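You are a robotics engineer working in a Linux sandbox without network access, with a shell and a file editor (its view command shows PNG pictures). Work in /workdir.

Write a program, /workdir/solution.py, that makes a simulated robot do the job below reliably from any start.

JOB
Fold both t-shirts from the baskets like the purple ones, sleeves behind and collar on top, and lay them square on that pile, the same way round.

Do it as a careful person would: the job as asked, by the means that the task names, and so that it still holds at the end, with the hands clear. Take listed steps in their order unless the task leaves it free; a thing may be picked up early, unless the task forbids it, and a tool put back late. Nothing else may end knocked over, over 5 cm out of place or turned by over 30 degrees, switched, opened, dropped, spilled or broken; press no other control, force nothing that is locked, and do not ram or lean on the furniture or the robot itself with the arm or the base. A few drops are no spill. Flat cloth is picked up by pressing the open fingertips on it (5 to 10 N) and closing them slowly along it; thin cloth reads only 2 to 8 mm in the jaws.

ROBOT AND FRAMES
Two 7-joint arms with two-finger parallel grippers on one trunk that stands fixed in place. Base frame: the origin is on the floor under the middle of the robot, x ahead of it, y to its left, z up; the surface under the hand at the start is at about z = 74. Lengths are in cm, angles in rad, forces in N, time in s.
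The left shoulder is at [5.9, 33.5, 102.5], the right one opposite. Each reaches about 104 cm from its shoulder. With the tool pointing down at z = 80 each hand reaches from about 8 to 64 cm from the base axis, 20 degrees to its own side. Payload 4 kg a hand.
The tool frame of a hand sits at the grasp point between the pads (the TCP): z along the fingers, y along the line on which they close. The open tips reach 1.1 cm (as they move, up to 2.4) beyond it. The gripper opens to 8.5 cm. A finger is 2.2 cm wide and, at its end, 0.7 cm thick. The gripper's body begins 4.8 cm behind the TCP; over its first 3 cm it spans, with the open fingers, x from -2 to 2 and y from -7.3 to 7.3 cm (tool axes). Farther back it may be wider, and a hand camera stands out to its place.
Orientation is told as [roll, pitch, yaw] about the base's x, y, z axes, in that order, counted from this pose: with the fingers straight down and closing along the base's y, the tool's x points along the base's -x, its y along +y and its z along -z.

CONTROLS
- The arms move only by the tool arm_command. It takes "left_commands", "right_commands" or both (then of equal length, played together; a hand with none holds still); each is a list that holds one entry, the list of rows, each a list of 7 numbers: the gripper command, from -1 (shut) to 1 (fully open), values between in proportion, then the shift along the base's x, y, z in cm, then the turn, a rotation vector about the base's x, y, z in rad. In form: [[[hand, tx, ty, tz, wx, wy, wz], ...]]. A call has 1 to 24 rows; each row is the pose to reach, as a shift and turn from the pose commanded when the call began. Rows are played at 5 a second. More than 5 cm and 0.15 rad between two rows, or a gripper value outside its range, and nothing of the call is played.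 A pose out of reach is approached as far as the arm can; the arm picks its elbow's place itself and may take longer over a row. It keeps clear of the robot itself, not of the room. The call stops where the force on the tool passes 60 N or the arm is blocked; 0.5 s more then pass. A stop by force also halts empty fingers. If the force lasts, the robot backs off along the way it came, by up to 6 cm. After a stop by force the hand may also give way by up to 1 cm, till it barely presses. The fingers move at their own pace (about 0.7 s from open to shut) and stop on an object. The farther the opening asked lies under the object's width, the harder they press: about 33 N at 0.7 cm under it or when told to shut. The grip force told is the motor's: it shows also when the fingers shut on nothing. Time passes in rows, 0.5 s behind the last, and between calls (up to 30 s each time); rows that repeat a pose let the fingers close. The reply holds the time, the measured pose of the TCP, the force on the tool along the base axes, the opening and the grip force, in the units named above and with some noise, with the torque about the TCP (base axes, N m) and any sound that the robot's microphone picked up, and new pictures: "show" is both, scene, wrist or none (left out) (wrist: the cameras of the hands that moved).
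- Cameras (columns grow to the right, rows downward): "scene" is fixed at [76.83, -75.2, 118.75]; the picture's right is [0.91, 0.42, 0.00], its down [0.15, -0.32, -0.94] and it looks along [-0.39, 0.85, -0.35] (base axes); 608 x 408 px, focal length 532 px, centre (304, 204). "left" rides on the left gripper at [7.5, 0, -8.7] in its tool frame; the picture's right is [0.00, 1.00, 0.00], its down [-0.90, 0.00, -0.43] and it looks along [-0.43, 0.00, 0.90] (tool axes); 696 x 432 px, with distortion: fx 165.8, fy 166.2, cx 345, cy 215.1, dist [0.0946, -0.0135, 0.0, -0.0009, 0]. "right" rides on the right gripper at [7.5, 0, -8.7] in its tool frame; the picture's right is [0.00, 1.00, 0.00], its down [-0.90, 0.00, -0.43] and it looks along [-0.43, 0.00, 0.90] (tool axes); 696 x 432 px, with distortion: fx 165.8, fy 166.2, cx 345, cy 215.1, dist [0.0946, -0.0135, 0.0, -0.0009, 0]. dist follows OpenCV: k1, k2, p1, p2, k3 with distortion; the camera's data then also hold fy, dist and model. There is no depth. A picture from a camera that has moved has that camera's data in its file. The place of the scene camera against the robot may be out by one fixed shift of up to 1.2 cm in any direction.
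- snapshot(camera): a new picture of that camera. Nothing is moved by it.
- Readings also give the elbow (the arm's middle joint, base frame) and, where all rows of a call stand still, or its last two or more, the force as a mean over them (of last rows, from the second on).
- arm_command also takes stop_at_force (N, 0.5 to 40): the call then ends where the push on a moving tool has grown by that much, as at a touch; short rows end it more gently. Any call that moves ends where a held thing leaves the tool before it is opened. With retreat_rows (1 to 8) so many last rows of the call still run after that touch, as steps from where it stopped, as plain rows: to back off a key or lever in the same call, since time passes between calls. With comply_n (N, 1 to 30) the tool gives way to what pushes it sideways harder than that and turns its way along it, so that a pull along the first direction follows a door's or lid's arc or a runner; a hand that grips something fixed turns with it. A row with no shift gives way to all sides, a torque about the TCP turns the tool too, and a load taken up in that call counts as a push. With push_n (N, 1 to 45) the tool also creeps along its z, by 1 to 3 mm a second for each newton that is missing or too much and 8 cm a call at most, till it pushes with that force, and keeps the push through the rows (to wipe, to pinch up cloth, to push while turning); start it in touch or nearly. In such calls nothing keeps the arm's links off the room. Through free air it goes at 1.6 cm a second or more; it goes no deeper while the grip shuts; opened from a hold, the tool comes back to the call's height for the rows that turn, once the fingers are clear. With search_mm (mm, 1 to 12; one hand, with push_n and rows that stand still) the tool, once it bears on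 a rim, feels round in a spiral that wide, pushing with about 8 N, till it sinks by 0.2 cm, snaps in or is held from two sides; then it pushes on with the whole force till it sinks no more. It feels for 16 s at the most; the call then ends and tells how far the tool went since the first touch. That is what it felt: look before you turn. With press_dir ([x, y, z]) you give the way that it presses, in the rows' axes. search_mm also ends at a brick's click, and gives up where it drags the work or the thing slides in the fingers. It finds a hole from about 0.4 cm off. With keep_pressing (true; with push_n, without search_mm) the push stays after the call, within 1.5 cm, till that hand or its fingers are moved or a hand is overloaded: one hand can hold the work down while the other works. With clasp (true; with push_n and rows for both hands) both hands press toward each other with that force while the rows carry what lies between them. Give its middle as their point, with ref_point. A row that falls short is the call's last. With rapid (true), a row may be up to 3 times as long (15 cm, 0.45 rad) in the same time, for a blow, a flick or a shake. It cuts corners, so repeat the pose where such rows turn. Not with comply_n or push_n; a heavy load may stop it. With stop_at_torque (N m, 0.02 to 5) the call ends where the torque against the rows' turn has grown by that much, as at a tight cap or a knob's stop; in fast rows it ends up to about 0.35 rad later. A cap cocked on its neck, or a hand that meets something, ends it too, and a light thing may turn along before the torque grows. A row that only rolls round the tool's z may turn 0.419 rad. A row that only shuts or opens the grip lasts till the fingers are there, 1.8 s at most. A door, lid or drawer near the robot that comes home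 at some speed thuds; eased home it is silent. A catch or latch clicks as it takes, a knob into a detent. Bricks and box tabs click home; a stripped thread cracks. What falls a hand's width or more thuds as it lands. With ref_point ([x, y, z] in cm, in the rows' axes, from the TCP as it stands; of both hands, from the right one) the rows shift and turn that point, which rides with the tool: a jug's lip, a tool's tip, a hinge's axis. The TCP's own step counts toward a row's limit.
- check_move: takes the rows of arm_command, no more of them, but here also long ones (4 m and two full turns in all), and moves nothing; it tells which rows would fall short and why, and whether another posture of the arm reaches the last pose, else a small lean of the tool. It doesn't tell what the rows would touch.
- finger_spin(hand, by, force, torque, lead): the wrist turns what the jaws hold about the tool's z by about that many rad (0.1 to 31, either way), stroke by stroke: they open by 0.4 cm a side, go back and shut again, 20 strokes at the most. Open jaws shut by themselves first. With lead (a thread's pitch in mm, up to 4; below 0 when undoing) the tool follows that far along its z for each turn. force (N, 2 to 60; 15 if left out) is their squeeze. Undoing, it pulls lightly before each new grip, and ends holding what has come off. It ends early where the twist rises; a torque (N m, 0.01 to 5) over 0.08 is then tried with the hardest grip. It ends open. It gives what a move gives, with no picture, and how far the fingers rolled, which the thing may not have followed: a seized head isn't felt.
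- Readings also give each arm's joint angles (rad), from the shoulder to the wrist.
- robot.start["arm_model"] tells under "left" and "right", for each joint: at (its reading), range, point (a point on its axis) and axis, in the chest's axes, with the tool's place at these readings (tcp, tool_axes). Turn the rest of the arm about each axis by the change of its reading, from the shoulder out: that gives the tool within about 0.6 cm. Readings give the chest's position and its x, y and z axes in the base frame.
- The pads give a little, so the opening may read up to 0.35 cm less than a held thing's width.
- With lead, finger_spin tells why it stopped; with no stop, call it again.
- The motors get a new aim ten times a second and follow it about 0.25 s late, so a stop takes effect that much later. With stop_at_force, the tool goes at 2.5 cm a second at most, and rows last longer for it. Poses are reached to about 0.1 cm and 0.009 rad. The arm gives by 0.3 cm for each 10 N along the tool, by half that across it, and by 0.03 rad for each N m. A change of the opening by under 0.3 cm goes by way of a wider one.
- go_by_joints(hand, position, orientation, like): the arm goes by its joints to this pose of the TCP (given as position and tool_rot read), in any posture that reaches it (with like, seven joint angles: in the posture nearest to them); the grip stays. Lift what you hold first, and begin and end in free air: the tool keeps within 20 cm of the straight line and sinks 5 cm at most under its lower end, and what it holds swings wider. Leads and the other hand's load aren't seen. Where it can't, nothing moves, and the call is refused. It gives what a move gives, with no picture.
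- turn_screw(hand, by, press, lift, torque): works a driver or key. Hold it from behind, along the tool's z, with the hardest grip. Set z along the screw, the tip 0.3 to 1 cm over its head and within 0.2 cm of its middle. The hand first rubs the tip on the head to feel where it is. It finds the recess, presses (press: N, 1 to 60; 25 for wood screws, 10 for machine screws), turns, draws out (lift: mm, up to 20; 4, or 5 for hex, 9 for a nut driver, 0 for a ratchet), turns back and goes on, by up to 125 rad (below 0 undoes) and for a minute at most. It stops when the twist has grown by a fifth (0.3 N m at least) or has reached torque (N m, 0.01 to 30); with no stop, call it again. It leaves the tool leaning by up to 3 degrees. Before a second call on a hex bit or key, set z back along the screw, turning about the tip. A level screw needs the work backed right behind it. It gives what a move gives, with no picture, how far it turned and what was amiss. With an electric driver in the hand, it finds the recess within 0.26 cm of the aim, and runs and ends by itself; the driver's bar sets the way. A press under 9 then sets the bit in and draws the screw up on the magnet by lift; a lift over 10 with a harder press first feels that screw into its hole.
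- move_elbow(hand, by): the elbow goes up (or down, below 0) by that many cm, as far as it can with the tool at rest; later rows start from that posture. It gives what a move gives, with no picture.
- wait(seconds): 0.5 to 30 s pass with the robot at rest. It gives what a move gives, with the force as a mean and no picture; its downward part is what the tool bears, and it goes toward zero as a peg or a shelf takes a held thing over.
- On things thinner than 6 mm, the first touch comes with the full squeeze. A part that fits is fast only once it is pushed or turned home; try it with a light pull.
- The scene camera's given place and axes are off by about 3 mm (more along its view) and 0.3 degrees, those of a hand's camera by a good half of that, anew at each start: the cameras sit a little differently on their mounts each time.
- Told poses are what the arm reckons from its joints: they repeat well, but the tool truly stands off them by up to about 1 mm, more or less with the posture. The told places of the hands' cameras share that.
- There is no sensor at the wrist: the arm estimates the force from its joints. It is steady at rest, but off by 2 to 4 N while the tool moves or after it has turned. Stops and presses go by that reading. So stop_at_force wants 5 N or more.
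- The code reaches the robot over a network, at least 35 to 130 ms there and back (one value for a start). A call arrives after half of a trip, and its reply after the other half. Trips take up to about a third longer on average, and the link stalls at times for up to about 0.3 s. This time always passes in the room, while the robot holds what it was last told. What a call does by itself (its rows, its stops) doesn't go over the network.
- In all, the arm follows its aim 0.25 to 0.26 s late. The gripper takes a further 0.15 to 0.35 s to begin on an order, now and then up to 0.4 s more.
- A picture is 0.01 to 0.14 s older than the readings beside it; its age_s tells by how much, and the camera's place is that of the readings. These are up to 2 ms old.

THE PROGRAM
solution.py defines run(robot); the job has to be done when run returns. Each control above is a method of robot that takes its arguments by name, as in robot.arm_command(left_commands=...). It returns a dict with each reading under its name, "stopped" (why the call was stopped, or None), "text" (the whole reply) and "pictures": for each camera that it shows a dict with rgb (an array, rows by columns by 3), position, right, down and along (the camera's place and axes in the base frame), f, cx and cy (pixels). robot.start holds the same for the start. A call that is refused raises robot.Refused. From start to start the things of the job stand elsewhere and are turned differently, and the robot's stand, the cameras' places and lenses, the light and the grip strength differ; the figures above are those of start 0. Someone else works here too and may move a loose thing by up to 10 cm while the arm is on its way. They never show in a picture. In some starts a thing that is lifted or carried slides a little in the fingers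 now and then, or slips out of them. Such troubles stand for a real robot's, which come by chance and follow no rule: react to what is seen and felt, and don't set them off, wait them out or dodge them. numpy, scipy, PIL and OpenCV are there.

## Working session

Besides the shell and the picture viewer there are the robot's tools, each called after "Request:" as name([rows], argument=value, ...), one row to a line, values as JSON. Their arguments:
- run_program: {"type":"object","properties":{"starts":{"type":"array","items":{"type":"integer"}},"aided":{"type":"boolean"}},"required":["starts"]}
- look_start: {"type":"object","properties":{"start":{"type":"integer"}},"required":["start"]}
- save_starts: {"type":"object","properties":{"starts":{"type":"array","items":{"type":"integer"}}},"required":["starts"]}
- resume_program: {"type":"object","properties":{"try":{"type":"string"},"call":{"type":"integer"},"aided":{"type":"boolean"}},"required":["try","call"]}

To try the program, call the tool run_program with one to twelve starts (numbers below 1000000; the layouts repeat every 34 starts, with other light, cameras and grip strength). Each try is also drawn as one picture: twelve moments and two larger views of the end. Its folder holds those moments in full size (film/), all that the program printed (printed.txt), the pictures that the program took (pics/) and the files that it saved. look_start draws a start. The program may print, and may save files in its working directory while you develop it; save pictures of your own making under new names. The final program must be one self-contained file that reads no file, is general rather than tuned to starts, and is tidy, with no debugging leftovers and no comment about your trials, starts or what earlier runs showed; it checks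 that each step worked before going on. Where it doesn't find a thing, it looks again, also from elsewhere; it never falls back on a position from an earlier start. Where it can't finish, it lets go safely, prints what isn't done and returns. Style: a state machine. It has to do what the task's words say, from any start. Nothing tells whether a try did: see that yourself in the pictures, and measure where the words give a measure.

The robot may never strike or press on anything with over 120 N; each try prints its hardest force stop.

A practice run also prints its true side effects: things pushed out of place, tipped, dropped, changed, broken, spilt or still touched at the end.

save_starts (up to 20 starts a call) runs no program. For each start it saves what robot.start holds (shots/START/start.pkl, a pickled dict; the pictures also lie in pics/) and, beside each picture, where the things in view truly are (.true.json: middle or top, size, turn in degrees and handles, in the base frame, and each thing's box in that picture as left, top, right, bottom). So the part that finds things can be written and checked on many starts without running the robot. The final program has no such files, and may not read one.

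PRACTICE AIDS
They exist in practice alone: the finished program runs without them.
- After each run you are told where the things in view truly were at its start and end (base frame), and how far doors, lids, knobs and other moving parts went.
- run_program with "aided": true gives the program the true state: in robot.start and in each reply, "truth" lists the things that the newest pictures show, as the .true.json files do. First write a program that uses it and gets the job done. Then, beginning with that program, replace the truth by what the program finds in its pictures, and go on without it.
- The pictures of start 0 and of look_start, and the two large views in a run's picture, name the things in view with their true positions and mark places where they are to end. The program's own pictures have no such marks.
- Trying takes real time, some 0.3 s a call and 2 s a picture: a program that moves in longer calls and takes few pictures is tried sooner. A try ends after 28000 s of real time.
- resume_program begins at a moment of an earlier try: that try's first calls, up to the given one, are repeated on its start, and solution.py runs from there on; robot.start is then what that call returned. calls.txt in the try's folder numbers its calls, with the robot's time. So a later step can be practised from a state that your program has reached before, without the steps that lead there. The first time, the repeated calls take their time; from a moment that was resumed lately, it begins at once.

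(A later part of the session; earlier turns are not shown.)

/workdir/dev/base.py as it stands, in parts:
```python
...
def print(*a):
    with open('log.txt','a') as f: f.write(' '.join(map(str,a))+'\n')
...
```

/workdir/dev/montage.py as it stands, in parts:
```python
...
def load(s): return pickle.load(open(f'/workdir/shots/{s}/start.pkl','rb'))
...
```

```bash
cd /workdir; ls; ls dev runs view | head -120; cat dev/base.py
```

```text
dev
pics
runs
shots
solution.py
start0
view
dev:
base.py
cam.py
e1.py
e2.py
e3.py
e4.py
e5.py
layouts.pkl
mk.sh
mock.py
mont.py
montage.py
tr.py

runs:
002_start1
004_start4
005_start4
006_start4
007_start106
007_start38
007_start4
007_start72
008_start106
008_start140
008_start174
008_start208
008_start242
008_start38
008_start4
008_start72
009_start106
009_start140
009_start174
009_start38
009_start4
009_start72
010_start106
010_start140
010_start174
010_start38
010_start4
010_start72
011_start72

view:
a.jpg
m0.jpg
m12.jpg
m18.jpg
m24.jpg
m30.jpg
m6.jpg
import numpy as np, cv2, pickle, time, os
from scipy.spatial.transform import Rotation as Rot
def print(*a):
    with open('log.txt','a') as f: f.write(' '.join(map(str,a))+'\n')
R0=np.diag([1.,-1.,-1.])   # fingers down, camera on the far side
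RT=np.diag([-1.,1.,-1.])
SH={'left':np.array([6,33.3,102.5]),'right':np.array([6,-33.3,102.5])}
def rv(v): return Rot.from_rotvec(np.asarray(v,float)).as_matrix()
def A(*v): return np.array(v,float)
def pose(p,tilt=0,azim=0,yaw=None,g=1.0):
    a=np.radians(azim); t=np.radians(tilt)
    return A(*p,t*np.cos(a),t*np.sin(a),np.radians(azim if yaw is None else yaw),g)
def Rof(q): return rv([q[4],-q[3],0])@rv([0,0,q[5]])@R0
def qof(p,rpy,ref,g):
    R=Rot.from_euler('xyz',rpy).as_matrix()@RT; z=R[:,2]; h=np.hypot(z[0],z[1]); t=np.arctan2(h,-z[2])
    tv=z[:2]/max(h,1e-9)*t; M=rv([tv[1],-tv[0],0]).T@R@R0.T; y=np.arctan2(M[1,0],M[0,0])
    return A(*p,*tv,ref+(y-ref+np.pi)%(2*np.pi)-np.pi,g)
def sh(q,dx=0,dy=0,dz=0,g=None,z=None):
    q=q.copy(); q[:3]+=(dx,dy,dz)
    if g is not None: q[6]=g
    if z is not None: q[2]=z
    return q
def gw(w): return w/4.25-1
def tipext(w): return 2.4-5.715*(1-np.sqrt(1-((w/2-0.5)/5.715)**2))
def reachpose(h,p,g=1.0,mint=0,yaw=None,R=68):
    """tip point p -> pose with least tilt"""
    d=np.asarray(p)-SH[h]; az=np.arctan2(d[1],d[0])
    for t in np.arange(mint,100,2.0):
        tr=np.radians(t); z=A(np.sin(tr)*np.cos(az),np.sin(tr)*np.sin(az),-np.cos(tr))
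        w=d-33.4*z; n=np.linalg.norm(w)
        if n>R: continue
        el=np.arctan2(w[2],np.hypot(w[0],w[1])); b=np.arccos(np.clip((n*n+31.4**2-42.1**2)/(2*n*31.4),-1,1))
        if (el-b)-(tr-np.pi/2)<1.85: break
    return pose(np.asarray(p)-2.4*z,t,np.degrees(az),yaw,g)
class Bot:
    who='yellow'; T=None
    def __init__(s,robot):
        s.r=robot; s.t0=time.time(); s.q={}; s.used=(); st=robot.start
        for h in ('left','right'):
            j=st[h+'_joint angles']; w=st[h+'_gripper_width']
            d=np.array(st[h+'_position'])-SH[h]
            s.q[h]=A(0,0,0,0,0,np.arctan2(d[1],d[0])+(j[6] if h=='right' else -j[6]),-1.0 if st[h+'_finger_force']>4 and w<2 else min(1,gw(w)))
        s.take(st); s.tr(st,False)
    def take(s,rep):
        s.last=rep
        for h in ('left','right'):
            if h+'_position' in rep: s.q[h]=qof(rep[h+'_position'],rep[h+'_tool_rot'],s.q[h][5],s.q[h][6])
        return rep
    def log(s,tag='',tr=False):
        r=s.last; o=f"[{tag}] t={r.get('time')} real={time.time()-s.t0:.0f} {(r.get('stopped') or '')[:70]}"
        for h in s.used: o+=f" | {h[0]} {np.round(s.q[h][:3],1).tolist()} F{r[h+'_ft_force']} w{r[h+'_gripper_width']} g{r[h+'_finger_force']} ey{r[h+'_elbow'][1]:.0f}"
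        print(o); s.tr(r,tr)
    def tr(s,r,pr=True):
        for t in r.get('truth',[]) or []:
            if t['name']==s.who+' t-shirt':
                s.T=t
                if pr: print('    oc',t['own_corners'],'neck',t['neck'],'open',t['lies_open'],'top',t['top_z'])
    def move(s,left=None,right=None,step=4.5,turn=0.14,rows=0,show=None,**kw):
        paths={h:(v if isinstance(v,list) else [v]) for h,v in (('left',left),('right',right)) if v is not None}
        hs=list(paths); s.used=hs; todo=[{h:paths[h][k] for h in hs} for k in range(len(paths[hs[0]]))]
        for attempt in range(12):
            cur={h:s.q[h] for h in hs}; out=[]
            for k,nxt in enumerate(todo):
                n=max(1,rows)
                for h in hs:
                    d=nxt[h]-cur[h]
                    ang=sum(Rot.from_matrix(Rof(cur[h]+d*(i+1)/8)@Rof(cur[h]+d*i/8).T).magnitude() for i in range(8))
                    n=max(n,int(np.ceil(np.linalg.norm(d[:3])/step)),int(np.ceil(ang*1.03/turn)))
                out+=[(k,i==n,{h:cur[h]+(nxt[h]-cur[h])*i/n for h in hs}) for i in range(1,n+1)]
                cur=nxt
            part=out[:24]; cmd={}
            for h in hs:
                R=Rof(s.q[h])
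                cmd[h+'_commands']=[[[float(np.clip(r[h][6],-1,1))]+list(map(float,r[h][:3]-s.q[h][:3]))+list(map(float,Rot.from_matrix(Rof(r[h])@R.T).as_rotvec())) for _,_,r in part]]
            for h in hs: s.q[h]=part[-1][2][h].copy()
            if show and len(out)<=24: cmd['show']=show
            rep=s.take(s.r.arm_command(**cmd,**kw))
            err=max(np.linalg.norm(s.q[h][:3]-part[-1][2][h][:3]) for h in hs)
            if err>1.0 and 'push_n' not in kw and 'stop_at_force' not in kw:
                print('SHORT',round(err,1),rep['stopped'],[l[:200] for l in rep['text'].split('\n') if 'short by' in l][:2]); raise RuntimeError('short')
            if rep['stopped'] or len(out)<=24: break
            todo=todo[part[-1][0]+part[-1][1]:]
        return rep
    def go(s,h,*wp,**kw): return s.move(**{h:list(wp)},**kw)
    def snap(s,c):
        rep=s.r.snapshot(camera=c); s.tr(rep)
        return rep['pictures'][c]
    def pinch(s,pts,w=4.0,mode='push',yaws={},z=74.0,mint=0,f=7,n=4):
        Q={h:reachpose(h,A(*p[:2],z),gw(w),mint,yaws.get(h)) for h,p in pts.items()}
        s.move(**{h:[sh(q,dz=10),sh(q,dz=1.2)] for h,q in Q.items()}); s.log('above')
        if mode=='push':
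            s.move(**{h:sh(s.q[h]) for h in Q},push_n=f,rows=2); s.log('press')
            s.move(**{h:[sh(s.q[h],g=-1)] for h in Q},push_n=f,rows=n); s.log('pinch')
        else:
            s.move(**{h:sh(q,dz=mode) for h,q in Q.items()},rows=2); s.log('press')
            s.move(**{h:[sh(q,dz=mode+0.2,g=-1)] for h,q in Q.items()},rows=n); s.log('pinch')
START=int(os.getcwd().split('start')[-1].split('_')[0]) if 'start' in os.getcwd() else -1
```

```bash
cd /workdir; cat dev/cam.py; cat dev/e5.py; cat dev/mock.py; cat dev/mk.sh; cat dev/mont.py
```

```text
import numpy as np, cv2, json, pickle
def project(p, P):
    d=np.asarray(P,float)-np.asarray(p['position'])
    x=d@np.asarray(p['right']); y=d@np.asarray(p['down']); z=d@np.asarray(p['along'])
    ok=z>0.5
    z=np.where(ok,z,1.0)
    x=x/z; y=y/z
    if 'dist' in p:
        k1,k2,p1,p2,k3=p['dist']
        r2=x*x+y*y
        ok=ok&(r2<5.5)
        g=1+k1*r2+k2*r2*r2+k3*r2**3
        x,y=x*g+2*p1*x*y+p2*(r2+2*x*x), y*g+p1*(r2+2*y*y)+2*p2*x*y
    u=p['f']*x+p['cx']; v=p.get('fy',p['f'])*y+p['cy']
    return np.stack([np.where(ok,u,-1),np.where(ok,v,-1)],-1)
def ortho(p,x0,x1,y0,y1,res=0.2,z=74.0,grid=True):
    # up = +x, left = +y
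    xs=np.arange(x1,x0,-res); ys=np.arange(y1,y0,-res)
    X,Y=np.meshgrid(xs,ys,indexing='ij')
    uv=project(p,np.stack([X,Y,np.full_like(X,z)],-1)).astype(np.float32)
    im=cv2.remap(p['rgb'],uv[...,0],uv[...,1],cv2.INTER_CUBIC)
    if grid:
        im=im.copy()
        for x in range(int(np.ceil(x0/10))*10,int(x1)+1,10):
            r=int(round((x1-x)/res)); cv2.putText(im,str(x),(0,r+4),0,0.4,(255,0,0),1)
            for y in range(int(np.ceil(y0/10))*10,int(y1)+1,10):
                c=int(round((y1-y)/res)); cv2.drawMarker(im,(c,r),(255,0,0),cv2.MARKER_CROSS,5,1)
        for y in range(int(np.ceil(y0/10))*10,int(y1)+1,10):
            c=int(round((y1-y)/res)); cv2.putText(im,str(y),(c-8,10),0,0.4,(255,0,0),1)
    return im
def loadpic(path):
    p=json.load(open(path[:-4]+'.json')); p['rgb']=cv2.imread(path)[:,:,::-1].copy(); return p
def save(path,im): cv2.imwrite(path,im[:,:,::-1],[cv2.IMWRITE_JPEG_QUALITY,90] if path.endswith('jpg') else [])
def run(robot):
    b=Bot(robot)
    b.move(left=pose((56,17,95),0,0,g=gw(3)),right=pose((58,-12,95),0,0,g=gw(3)))
    b.pinch({'left':(56.9,16.9),'right':(59.7,-11.2)},3,'push',{'left':0,'right':0},n=1)
    L,R=b.q['left'],b.q['right']
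    b.move(left=[sh(L,dx=-3,dz=10),pose((42,17,119),25,0,g=-1),pose((66,16.5,119),35,0,g=-1)],right=[sh(R,dx=-3,dz=10),pose((42,-11.5,119),25,0,g=-1),pose((66,-12.5,119),35,0,g=-1)],show='both'); b.log('hang',True)
    P=[(68,113,35),(62,104,30),(38,82,0),(28,77.5,0)]
    b.move(left=[pose((x,16.5,z),t,0,g=-1) for x,z,t in P],right=[pose((x,-12.5,z),t,0,g=-1) for x,z,t in P]); b.log('laid')
    L,R=b.q['left'],b.q['right']
    b.move(left=[sh(L,g=0,dz=0.3),sh(L,g=0,dz=0.6),sh(L,dz=10,g=0),pose((48,2,100),25,0)],right=[sh(R,g=0,dz=0.3),sh(R,g=0,dz=0.6),sh(R,dz=10,g=0),pose((40,-35,105),0,0)],show='both'); b.log('look',True)
"""Kinematics-only stand-in for the robot: dry-runs motion code."""
import numpy as np, pickle, json, sys, os, runpy
from scipy.spatial.transform import Rotation as Rot
RT=np.diag([-1.,1.,-1.])
def rv(v):
    a=np.linalg.norm(v)
    if a<1e-12: return np.eye(3)
    k=v/a; K=np.array([[0,-k[2],k[1]],[k[2],0,-k[0]],[-k[1],k[0],0]])
    return np.eye(3)+np.sin(a)*K+(1-np.cos(a))*K@K
class Arm:
    def __init__(s,m,chest):
        s.at=np.array(m['at']); s.pt=np.array(m['point'])+chest; s.ax=np.array(m['axis']); s.ax/=np.linalg.norm(s.ax,axis=1)[:,None]
        s.rng=np.array(m['range']); s.tcp=np.array(m['tcp'])+chest; s.R=Rot.from_matrix(np.array(m['tool_axes']).T).as_matrix(); s.j=s.at.copy()
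    def fk(s,j):
        R=np.eye(3); t=np.zeros(3); P=[]; Z=[]
        for i in range(7):
            P.append(R@s.pt[i]+t); Z.append(R@s.ax[i]); Q=rv(s.ax[i]*(j[i]-s.at[i]))
            t=t+R@(s.pt[i]-Q@s.pt[i]); R=R@Q
        return R@s.tcp+t,R@s.R,np.array(P),np.array(Z)
    def ik(s,p,R,j=None,its=30,pull=0.03):
        j=s.j.copy() if j is None else j.copy()
        for it in range(its):
            c,M,P,Z=s.fk(j); e=np.r_[p-c,30*Rot.from_matrix(R@M.T).as_rotvec()]
            if it>1 and np.linalg.norm(e)<0.02: break
            J=np.vstack([np.cross(Z,c-P).T,30*Z.T]); Ji=J.T@np.linalg.inv(J@J.T+0.5*np.eye(6))
            d=Ji@e
            if it<2: d+=(np.eye(7)-Ji@J)@(-pull*np.array([0,0,1,0,1,0,0])*j)
            d*=min(1,0.3/max(np.abs(d).max(),1e-9)); j=np.clip(j+d,s.rng[:,0],s.rng[:,1])
        c,M,P,Z=s.fk(j)
        return j,np.linalg.norm(p-c),Rot.from_matrix(R@M.T).magnitude()
class Refused(Exception): pass
def segd(a,b,c,d):
    t=np.linspace(0,1,9)[:,None]; X=a+(b-a)*t; Y=c+(d-c)*t
    return np.linalg.norm(X[:,None]-Y[None],axis=2).min()
class Mock:
    Refused=Refused
    def __init__(s,n):
        s.start=pickle.load(open(f'/workdir/shots/{n%34}/start.pkl','rb')); th={}
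        for c in ('scene','right','left'):
            for t in json.load(open(f'/workdir/shots/{n%34}/pics/000_{c}.true.json'))['things']: th[t['name']]=t
        s.th=th; s.start['truth']=list(th.values())
        s.arm={h:Arm(s.start['arm_model'][h],np.array(s.start['chest position'])) for h in ('left','right')}
        s.g={'left':1,'right':1}; s.t=0; s.warn=set(); s.wall=th['yellow t-shirt']['centre'][1]+15; s.n=0
    def reply(s,stopped=None,text=''):
        r={'time':round(s.t,1),'stopped':stopped,'text':text,'pictures':s.start['pictures'],'truth':s.start['truth']}
        for h,a in s.arm.items():
            p,R,P,Z=a.fk(a.j)
            r.update({h+'_position':p.round(2).tolist(),h+'_tool_rot':Rot.from_matrix(R@RT.T).as_euler('xyz').round(3).tolist(),h+'_ft_force':[0,0,0],
              h+'_gripper_width':round(max(0.4,4.25*(1+s.g[h])),2),h+'_finger_force':20 if s.g[h]<-0.9 else 0,h+'_elbow':P[3].round(1).tolist(),h+'_joint angles':a.j.round(3).tolist()})
        return r
    def segs(s,h):
        p,R,P,Z=s.arm[h].fk(s.arm[h].j)
        return [(P[1],P[3],5),(P[3],P[5],4.7),(P[5],p-12*R[:,2],4.7),(p-12*R[:,2],p-2*R[:,2],3.5),(p+R@[7.5,0,-8.7],p+R@[5,0,-12],2.2)]
    def check(s):
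        L,Rr=s.segs('left'),s.segs('right')
        d=min(segd(a,b,c,e)-r-q for a,b,r in L for c,e,q in Rr)
        if d<2: s.warn.add(f'call {s.n}: arms close')
        if max(max(a[1],b[1])+r for a,b,r in L)>s.wall+3: s.warn.add(f'call {s.n}: wall')
        for S in (L,Rr):
            if min(min(a[2],b[2])-r for a,b,r in S[:3]+S[4:])<75: s.warn.add(f'call {s.n}: table')
    def arm_command(s,left_commands=None,right_commands=None,**kw):
        s.n+=1; C={h:np.array(c[0]) for h,c in (('left',left_commands),('right',right_commands)) if c}; B={}
        k=3 if kw.get('rapid') else 1
        for h,c in C.items():
            if not 1<=len(c)<=24: raise Refused('rows')
            prev=np.zeros(7)
            for r in c:
                if np.linalg.norm(r[1:4]-prev[1:4])>5*k or Rot.from_matrix(rv(r[4:])@rv(prev[4:]).T).magnitude()>0.15*k or abs(r[0])>1: raise Refused('step')
                prev=r
            B[h]=s.arm[h].fk(s.arm[h].j)[:2]
        for i in range(len(c)):
            s.t+=0.2
            for h,c in C.items():
                a=s.arm[h]; a.j,e,w=a.ik(B[h][0]+c[i,1:4],rv(c[i,4:])@B[h][1]); s.g[h]=c[i,0]
                if e>0.5 or w>0.03:
                    s.warn.add(f'call {s.n}: {h} short by {e:.1f} {w:.2f} j={a.j.round(2)}'); return s.reply(text='short by')
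            s.check()
        s.t+=0.55
        return s.reply()
    def snapshot(s,camera): return s.reply()
    def wait(s,seconds): s.t+=seconds; return s.reply()
if __name__=='__main__':
    for n in map(int,sys.argv[1:]):
        d=f'/tmp/mock_start{n}'; os.makedirs(d,exist_ok=True); os.chdir(d)
        if os.path.exists('log.txt'): os.remove('log.txt')
        m=Mock(n)
        try: runpy.run_path('/workdir/solution.py')['run'](m)
        except Exception as e:
            import traceback; print(''.join(traceback.format_exc().splitlines(True)[-7:]))
        print(n,'t',round(m.t),'calls',m.n,sorted(m.warn))
#!/bin/bash
cat /workdir/dev/base.py "$1" > /workdir/solution.py
import sys, cv2, numpy as np
# usage: mont.py out cols scale files...
out,cols,sc=sys.argv[1],int(sys.argv[2]),float(sys.argv[3]); fs=sys.argv[4:]
ims=[]
for f in fs:
    im=cv2.imread(f); im=cv2.resize(im,None,fx=sc,fy=sc,interpolation=cv2.INTER_AREA if sc<1 else cv2.INTER_CUBIC)
    cv2.putText(im,f.split('/')[-1][:-4],(3,14),0,0.5,(0,0,255),1); ims.append(im)
H=max(i.shape[0] for i in ims); W=max(i.shape[1] for i in ims)
ims=[cv2.copyMakeBorder(i,0,H-i.shape[0],0,W-i.shape[1],0) for i in ims]
while len(ims)%cols: ims.append(np.zeros_like(ims[0]))
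cv2.imwrite(out,np.vstack([np.hstack(ims[i:i+cols]) for i in range(0,len(ims),cols)]),[cv2.IMWRITE_JPEG_QUALITY,90])
```

View /workdir/start0/pics/000_scene.png

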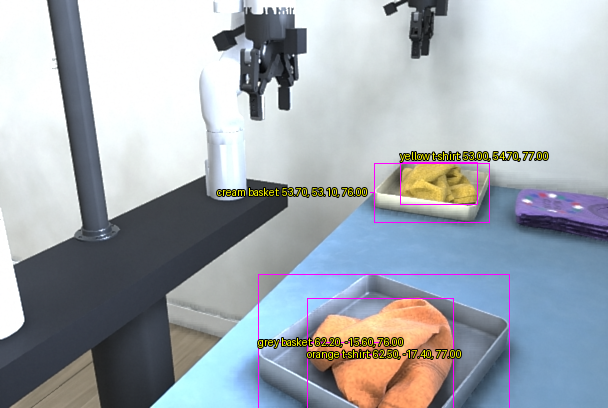

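```bash
cd /workdir; ls runs/011_start72 runs/011_start72/pics; cat runs/011_start72/log.txt; cat runs/011_start72/calls.txt | tail -30; python3 -c "
import pickle
L=pickle.load(open('dev/layouts.pkl','rb'))
print(type(L))
for i,l in (enumerate(L) if isinstance(L,list) else L.items()): print(i,l)
"; cat shots/4/pics/000_left.true.json | head -c 3000
```

```text
runs/011_start72:
calls.txt
film
film.png
log.txt
pics
printed.txt
solution.py

runs/011_start72/pics:
021_left.json
021_left.png
021_right.json
021_right.png
021_scene.json
021_scene.png
028_left.json
028_left.png
028_right.json
028_right.png
028_scene.json
028_scene.png
030_left.json
030_left.png
030_right.json
030_right.png
030_scene.json
030_scene.png
[above] t=51.6 real=6  | l [56.9, 16.8, 77.5] F[-0.6, 1.6, -1.8] w3.04 g0.1 ey31 | r [59.7, -11.2, 77.6] F[0.1, 0.7, -0.5] w3.04 g0.0 ey-12
[press] t=52.6 real=10  | l [56.9, 16.8, 76.8] F[-1.0, 0.8, -0.4] w3.04 g0.1 ey31 | r [59.7, -11.2, 77.0] F[-0.4, 0.8, 0.0] w3.04 g0.0 ey-12
[pinch] t=58.2 real=45  | l [57.0, 16.8, 76.6] F[-2.8, 2.2, 6.1] w0.19 g44.6 ey30 | r [59.8, -11.0, 76.6] F[1.6, 0.4, 6.4] w0.29 g5.8 ey-12
[hang] t=63.0 real=73  | l [65.9, 16.7, 118.4] F[-2.9, -1.7, -1.4] w0.19 g44.5 ey33 | r [65.9, -12.6, 118.4] F[0.0, 1.2, -1.0] w0.29 g5.2 ey-19
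    oc [[68.6, 16.7, 117.3], [69.1, -12.5, 116.4], [64.7, -12.8, 81.9], [64.9, 21.1, 84.8]] neck [61.3, 1.0, 76.6] open 0.27 top 118.2
[laid] t=67.0 real=97  | l [27.9, 16.4, 77.6] F[-0.4, 0.9, -2.7] w0.19 g45.0 ey24 | r [28.0, -12.5, 77.5] F[0.4, 2.0, -1.0] w0.29 g5.5 ey-15
[look] t=70.0 real=112  | l [48.0, 2.0, 99.9] F[-2.0, 0.8, -3.3] w8.51 g0.0 ey26 | r [40.0, -35.0, 105.0] F[-0.1, 0.2, 0.3] w8.51 g0.1 ey-30
    oc [[30.0, 16.6, 75.8], [30.2, -11.1, 76.0], [59.0, -12.7, 75.3], [55.6, 23.7, 74.6]] neck [64.5, 0.4, 74.2] open 0.84 top 77.6
1 5.4 s arm_command
2 7.4 s arm_command
3 8.4 s arm_command
4 14.0 s arm_command
5 19.5 s arm_command
6 22.7 s arm_command
7 26.1 s arm_command
8 28.9 s arm_command
9 32.0 s arm_command
10 33.0 s arm_command
11 34.9 s arm_command
12 39.4 s arm_command
13 42.8 s arm_command
14 47.0 s arm_command
15 50.0 s arm_command
16 51.6 s arm_command
17 52.6 s arm_command
18 58.2 s arm_command
19 63.0 s arm_command
20 67.0 s arm_command
21 70.0 s arm_command
<class 'dict'>
0 {'x0': np.float64(38.75), 'cb': array([53.67560132, 53.14001191]), 'ca': np.float64(-1.562100893783118), 'gb': array([ 62.23751799, -15.720386  ]), 'ga': np.float64(1.3258176636680328), 'pile': (np.float64(83.0), np.float64(50.0))}
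1 {'x0': np.float64(38.75), 'cb': array([58.09337218, 41.50691825]), 'ca': np.float64(-1.6142472221864275), 'gb': array([ 70.5352245 , -26.83959679]), 'ga': np.float64(1.3870517960557744), 'pile': (np.float64(83.0), np.float64(39.5))}
2 {'x0': np.float64(44.0), 'cb': array([60.0789875 , 34.14278291]), 'ca': np.float64(-1.7459733213180584), 'gb': array([ 60.21428571, -37.54896237]), 'ga': np.float64(1.7188282737569367), 'pile': (np.float64(87.25), np.float64(34.0))}
3 {'x0': np.float64(44.25), 'cb': array([60.42095288, 36.51746484]), 'ca': np.float64(-1.5968773680856487), 'gb': array([ 68.66945095, -34.61570575]), 'ga': np.float64(1.306832603169192), 'pile': (np.float64(87.5), np.float64(34.25))}
4 {'x0': np.float64(24.0), 'cb': array([39.52387744, 34.68273304]), 'ca': np.float64(-1.6575346654708818), 'gb': array([ 49.66649734, -31.3330339 ]), 'ga': np.float64(1.368255014764591), 'pile': (np.float64(68.75), np.float64(34.5))}
5 {'x0': np.float64(33.75), 'cb': array([51.3026192 , 38.25199281]), 'ca': np.float64(-1.5447152855041446), 'gb': array([ 56.6973808 , -35.55199281]), 'ga': np.float64(1.5968773680856487), 'pile': (np.float64(79.25), np.float64(36.25))}
6 {'x0': np.float64(44.0), 'cb': array([59.24269512, 61.97081592]), 'ca': np.float64(-1.5186696777492503), 'gb': array([68.5662949 , -5.91846843]), 'ga': np.float64(1.6833619425985826), 'pile': (np.float64(87.25), np.float64(58.75))}
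7 {'x0': np.float64(20.75), 'cb': array([38.77560132, 71.04001191]), 'ca': np.float64(-1.562100893783118), 'gb': array([35.85730488,  6.82918408]), 'ga': np.float64(1.622922975840543), 'pile': (np.float64(63.0), np.float64(64.75))}
8 {'x0': np.float64(16.5), 'cb': array([60.26201118, 64.13419631]), 'ca': np.float64(-1.5707963267948966), 'gb': array([71.59281874, -5.21213007]), 'ga': np.float64(1.536027734938815), 'pile': (np.float64(82.75), np.float64(64.5))}
9 {'x0': np.float64(38.75), 'cb': array([58.96201118, 33.03419631]), 'ca': np.float64(-1.5707963267948966), 'gb': array([ 69.23291869, -34.6160318 ]), 'ga': np.float64(1.0333530082131386), 'pile': (np.float64(82.25), np.float64(29.75))}
10 {'x0': np.float64(44.0), 'cb': array([61.26101002, 48.59769485]), 'ca': np.float64(-1.3699994195177743), 'gb': array([ 60.80106203, -16.8244554 ]), 'ga': np.float64(1.7988989550748389), 'pile': (np.float64(86.5), np.float64(49.5))}
11 {'x0': np.float64(23.75), 'cb': array([43.36201118, 36.13419631]), 'ca': np.float64(-1.5707963267948966), 'gb': array([ 56.91164377, -31.28434813]), 'ga': np.float64(1.9448407583108311), 'pile': (np.float64(68.25), np.float64(34.75))}
12 {'x0': np.float64(28.75), 'cb': array([44.15208767, 51.66121486]), 'ca': np.float64(-1.7016237228689537), 'gb': array([ 49.9973808 , -18.65199281]), 'ga': np.float64(1.5968773680856492), 'pile': (np.float64(72.75), np.float64(49.5))}
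13 {'x0': np.float64(16.25), 'cb': array([56.70856284, 60.87785209]), 'ca': np.float64(-1.6669897543537657), 'gb': array([66.23938001, -9.93393955]), 'ga': np.float64(1.7016237228689537), 'pile': (np.float64(82.5), np.float64(59.0))}
14 {'x0': np.float64(39.25), 'cb': array([56.38913834, 42.34594455]), 'ca': np.float64(-1.5534067755055663), 'gb': array([ 72.19521662, -25.20323235]), 'ga': np.float64(1.2324727042856372), 'pile': (np.float64(82.25), np.float64(39.5))}
15 {'x0': np.float64(18.5), 'cb': array([38.94837099, 70.8284991 ]), 'ca': np.float64(-1.5794917598066747), 'gb': array([44.23434554, -2.09686712]), 'ga': np.float64(1.5100017709201075), 'pile': (np.float64(63.75), np.float64(69.0))}
16 {'x0': np.float64(34.0), 'cb': array([50.92094209, 59.81135831]), 'ca': np.float64(-1.4668247748702388), 'gb': array([60.34791233, -4.76121486]), 'ga': np.float64(1.4399689307208396), 'pile': (np.float64(78.25), np.float64(59.25))}
17 {'x0': np.float64(15.5), 'cb': array([59.71604091, 56.55815519]), 'ca': np.float64(-1.5360277349388143), 'gb': array([ 81.20152574, -15.60303432]), 'ga': np.float64(1.1110397487407344), 'pile': (np.float64(86.5), np.float64(54.75))}
18 {'x0': np.float64(49.5), 'cb': array([65.25175227, 51.7920294 ]), 'ca': np.float64(-1.640249652790219), 'gb': array([ 85.65730488, -25.67081592]), 'ga': np.float64(1.6229229758405435), 'pile': (np.float64(87.0), np.float64(49.25))}
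19 {'x0': np.float64(15.25), 'cb': array([56.01333499, 60.83502667]), 'ca': np.float64(-1.3321870042866955), 'gb': array([ 69.88356742, -19.71383366]), 'ga': np.float64(1.2984560728064864), 'pile': (np.float64(83.25), np.float64(58.5))}
20 {'x0': np.float64(15.25), 'cb': array([56.7963046 , 41.29803496]), 'ca': np.float64(-1.4833009859925053), 'gb': array([ 70.21164377, -30.18434813]), 'ga': np.float64(1.9448407583108311), 'pile': (np.float64(82.5), np.float64(40.0))}
21 {'x0': np.float64(18.75), 'cb': array([60.40970336, 44.55010814]), 'ca': np.float64(-1.7273982037769118), 'gb': array([ 80.23015617, -33.87885119]), 'ga': np.float64(1.851474102601085), 'pile': (np.float64(87.75), np.float64(43.75))}
22 {'x0': np.float64(24.0), 'cb': array([41.84269512, 37.07081592]), 'ca': np.float64(-1.5186696777492503), 'gb': array([ 48.69008871, -40.47827546]), 'ga': np.float64(1.4754342798924882), 'pile': (np.float64(68.75), np.float64(34.25))}
23 {'x0': np.float64(23.75), 'cb': array([38.48319036, 36.29115513]), 'ca': np.float64(-1.492012365805753), 'gb': array([ 41.64922429, -32.19169465]), 'ga': np.float64(1.5007357441564415), 'pile': (np.float64(68.5), np.float64(34.75))}
24 {'x0': np.float64(34.0), 'cb': array([51.94269512, 47.87081592]), 'ca': np.float64(-1.518669677749251), 'gb': array([ 48.39281874, -25.61213007]), 'ga': np.float64(1.5360277349388143), 'pile': (np.float64(78.25), np.float64(44.5))}
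25 {'x0': np.float64(38.75), 'cb': array([56.8026192 , 40.45199281]), 'ca': np.float64(-1.5447152855041446), 'gb': array([ 74.70335948, -33.00058045]), 'ga': np.float64(2.0383198853783897), 'pile': (np.float64(82.75), np.float64(39.75))}
26 {'x0': np.float64(33.75), 'cb': array([52.9963046 , 63.29803496]), 'ca': np.float64(-1.4833009859925053), 'gb': array([53.58076529, -5.13024277]), 'ga': np.float64(1.3597029935721503), 'pile': (np.float64(77.5), np.float64(63.75))}
27 {'x0': np.float64(44.0), 'cb': array([60.42226276, 34.23082454]), 'ca': np.float64(-1.7800758772424368), 'gb': array([ 81.95446042, -38.90703161]), 'ga': np.float64(1.0798117795362656), 'pile': (np.float64(88.0), np.float64(34.25))}
28 {'x0': np.float64(33.75), 'cb': array([52.46565446, 35.59686712]), 'ca': np.float64(-1.6315908826696852), 'gb': array([ 56.73681422, -28.40117465]), 'ga': np.float64(1.2079729938078003), 'pile': (np.float64(78.0), np.float64(34.5))}
29 {'x0': np.float64(28.75), 'cb': array([44.66201118, 40.13419631]), 'ca': np.float64(-1.5707963267948966), 'gb': array([ 59.95446042, -38.70703161]), 'ga': np.float64(1.0798117795362656), 'pile': (np.float64(73.25), np.float64(39.25))}
30 {'x0': np.float64(15.25), 'cb': array([36.90008344, 78.55783156]), 'ca': np.float64(-1.4128314338464174), 'gb': array([40.32427969,  9.95993656]), 'ga': np.float64(1.5795680316393395), 'pile': (np.float64(60.0), np.float64(81.25))}
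31 {'x0': np.float64(23.25), 'cb': array([39.86907799, 35.08391325]), 'ca': np.float64(-1.5013430007995747), 'gb': array([ 44.3352245 , -38.73959679]), 'ga': np.float64(1.3870517960557742), 'pile': (np.float64(67.0), np.float64(36.25))}
32 {'x0': np.float64(44.25), 'cb': array([58.85077571, 55.39169465]), 'ca': np.float64(-1.6408569094333518), 'gb': array([ 72.27511578, -16.84367691]), 'ga': np.float64(1.8178936308196132), 'pile': (np.float64(87.75), np.float64(54.5))}
33 {'x0': np.float64(16.25), 'cb': array([43.17952884, 34.90183032]), 'ca': np.float64(-1.622922975840543), 'gb': array([ 47.76530614, -40.6314406 ]), 'ga': np.float64(1.9837062688502427), 'pile': (np.float64(69.0), np.float64(34.5))}
{"time_s": 0.0, "things": [{"name": "yellow t-shirt", "centre": [39.0, 36.3, 77.0], "corners": [[30.0, 46.3, 75.1], [34.7, 25.7, 75.2], [49.8, 31.8, 74.9], [46.0, 43.6, 77.5]], "top_z": 81.7, "own_corners": [[37.3, 37.2, 74.5], [40.2, 31.1, 74.5], [42.0, 27.3, 74.9], [33.1, 44.2, 74.5]], "lies_open": 0.24, "neck": [38.0, 24.8, 74.5], "box": [283, 7, 451, 168]}, {"name": "orange t-shirt", "centre": [50.0, -33.0, 77.0], "corners": [[39.8, -27.3, 74.9], [42.3, -39.5, 77.5], [57.9, -44.0, 75.1], [55.6, -23.0, 75.2]], "top_z": 81.7, "own_corners": [[51.6, -34.2, 74.5], [49.4, -27.7, 74.5], [48.1, -23.7, 74.9], [55.0, -41.5, 74.5]], "lies_open": 0.23, "neck": [52.3, -21.8, 74.5], "box": [-24, 108, 53, 204]}, {"name": "cream basket", "centre": [39.6, 34.6, 76.0], "size": [28.0, 23.5, 4.0], "yaw": -95.0, "tilt": 0, "foot_top_z": [74.0, 78.0], "box": [255, -8, 481, 182]}, {"name": "folded purple t-shirt", "centre": [69.5, 34.6, 77.1], "size": [18.9, 22.9, 2.1], "yaw": -89.0, "tilt": 0, "foot_top_z": [76.1, 78.2], "box": [314, 208, 392, 285]}, {"name": "folded purple t-shirt", "centre":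 [70.5, 35.0, 75.0], "size": [18.9, 22.9, 2.1], "yaw": -91.0, "tilt": 0, "foot_top_z": [73.8, 76.2], "box": [322, 206, 393, 239]}, {"name": "grey basket", "centre": [49.6, -31.3, 76.0], "size": [28.0, 23.5, 4.0], "yaw": -102.0, "tilt": 0, "foot_top_z": [74.0, 78.0], "box": [-24, 87, 101, 235]}]}
```

```bash
cd /workdir; cat dev/e4.py; ls runs/004_start4/pics runs/010_start72/pics; cat runs/010_start72/log.txt
```

```text
def run(robot):
    b=Bot(robot)
    k=START//34
    mode,w,n=[('push',4,2),(0.3,4,4),('push',3,1),(0.4,3,2),('push',5,3),('push',2.2,1)][k]
    print(mode,w,n,np.degrees(b.q['left'][5]),np.degrees(b.q['right'][5]))
    b.move(left=pose((45,36,100),0,0,-45),right=pose((45,-35,105),0,0,0)); b.log('turn')
    b.pinch({'left':(31.5,43.7)},w,mode,{'left':-45},z=74.6,n=n)
    q=b.q['left']
    b.go('left',sh(q,z=100),pose((45,30,120),35,0,g=-1),pose((68,4,120),45,-25,g=-1),pose((68,4,110),35,-25,g=-1),pose((35,4,82),0,0,g=-1),pose((29,4,78),0,0,g=-1)); b.log('lay')
    q=b.q['left']
    b.go('left',sh(q,g=0),sh(q,dz=10,g=0),pose((48,4,105),25,0),show='wrist'); b.log('look',True)
    oc=np.array(b.T['own_corners'])[:,:2]; c=np.array(b.T['centre'][:2])
    far,near=(oc[2],oc[3]) if oc[2,0]>oc[3,0] else (oc[3],oc[2])
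    b.move(left=pose((30,14,100),0,0),right=pose((60,-12,100),0,0,30))
    b.pinch({'left':near,'right':far},w,mode,n=n)
    L,R=b.q['left'],b.q['right']
    b.move(left=[sh(L,dz=15),pose((48,20,116),25,-20,g=-1),pose((64,22,116),35,-20,g=-1)],right=[sh(R,dz=15),pose((62,-14,116),30,20,g=-1),pose((64,-18,116),35,20,g=-1)],show='both'); b.log('hang',True)
    b.move(left=[pose((66,22,108),35,-20,g=-1),pose((42,18,84),0,0,g=-1),pose((31,17.5,78),0,0,g=-1)],right=[pose((66,-18,108),35,20,g=-1),pose((42,-22,84),0,0,g=-1),pose((30,-23,78),0,0,g=-1)]); b.log('laid')
    b.move(left=[pose((38,16,78),0,0,g=-1)],right=[pose((38,-22,78),0,0,g=-1)]) if 0 else None
    L,R=b.q['left'],b.q['right']
    b.move(left=[sh(L,g=0),sh(L,dz=10,g=0),pose((48,4,105),25,0)],right=[sh(R,g=0),sh(R,dz=10,g=0),pose((40,-35,105),0,0)],show='both'); b.log('look',True)
runs/004_start4/pics:
000_left.json
000_left.png
000_right.json
000_right.png
000_scene.json
000_scene.png

runs/010_start72/pics:
000_left.json
000_left.png
000_right.json
000_right.png
000_scene.json
000_scene.png
010_left.json
010_left.png
017_left.json
017_left.png
017_right.json
017_right.png
017_scene.json
017_scene.png
019_left.json
019_left.png
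019_right.json
019_right.png
019_scene.json
019_scene.png
push 3 1 -179.9997708165 180.0
[turn] t=5.4 real=5  | l [45.0, 36.0, 99.9] F[-1.1, 0.7, -1.6] w8.51 g0.0 ey37 | r [45.0, -35.0, 104.9] F[0.3, -0.1, -0.9] w8.51 g0.0 ey-30
[above] t=7.4 real=11  | l [31.5, 43.7, 78.2] F[-1.5, 0.9, -0.6] w3.01 g0.0 ey43
[press] t=8.4 real=19  | l [31.4, 43.8, 77.8] F[-1.0, 1.0, -0.2] w3.01 g0.1 ey43
[pinch] t=14.0 real=72  | l [31.6, 43.8, 77.2] F[-1.2, 1.6, 7.0] w0.45 g13.5 ey43
[lay] t=22.7 real=133  | l [29.0, 4.0, 77.9] F[1.0, 1.3, -0.9] w0.45 g12.2 ey21
[look] t=26.1 real=143  | l [48.0, 4.0, 105.1] F[-2.2, -0.4, -2.0] w8.51 g0.1 ey30
    oc [[55.5, 5.3, 74.2], [72.8, 4.5, 74.6], [70.0, -8.2, 74.9], [29.0, 3.6, 74.1]] neck [48.5, -0.5, 74.2] open 0.46 top 79.3
[above] t=32.0 real=153  | l [29.0, 3.6, 77.6] F[-1.0, 1.8, -1.8] w3.04 g0.1 ey21 | r [69.9, -8.1, 77.6] F[0.0, 0.4, -1.5] w3.04 g0.1 ey-16
[press] t=33.0 real=161  | l [29.1, 3.6, 77.0] F[-1.1, 1.3, 0.4] w3.04 g0.2 ey21 | r [70.0, -8.0, 76.9] F[1.1, -0.5, 0.1] w3.04 g0.0 ey-16
[pinch] t=34.9 real=176  | l [29.2, 3.6, 76.9] F[-0.1, 3.3, 7.3] w0.35 g44.6 ey21 | r [70.1, -8.0, 76.7] F[-1.2, 0.1, 7.4] w0.19 g45.3 ey-15
[hang] t=39.4 real=222  | l [63.8, 22.0, 115.7] F[-0.7, 1.4, -3.5] w0.35 g44.6 ey38 | r [63.9, -18.0, 115.5] F[-1.2, 0.7, -0.8] w0.19 g44.7 ey-28
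    oc [[65.6, 22.8, 84.6], [63.9, -6.4, 79.0], [64.9, -17.7, 113.4], [64.8, 21.4, 113.0]] neck [62.4, 3.5, 102.6] open 0.17 top 115.2
[laid] t=42.8 real=257  | l [30.9, 17.5, 78.1] F[-0.5, 0.8, -2.1] w0.32 g45.4 ey26 | r [30.0, -23.0, 78.0] F[1.1, 0.5, -1.0] w0.16 g45.0 ey-23
[look] t=47.0 real=274  | l [48.2, 4.1, 104.9] F[-1.1, 0.2, -2.0] w8.48 g0.1 ey28 | r [40.0, -35.0, 105.0] F[0.3, 0.8, 0.0] w8.51 g0.2 ey-31
    oc [[58.4, 18.2, 74.3], [61.3, -12.5, 74.2], [29.0, -23.7, 75.3], [28.3, 17.4, 75.1]] neck [37.2, -1.4, 74.2] open 0.75 top 78.0
```

```bash
cd /workdir; python3 dev/mont.py view/a.jpg 2 1.0 runs/010_start72/pics/010_left.png runs/010_start72/pics/019_left.png runs/011_start72/pics/030_left.png runs/011_start72/pics/030_scene.png runs/011_start72/pics/021_scene.png runs/010_start72/pics/017_scene.png; ls pics | head -30
```

```text
(no output)
```

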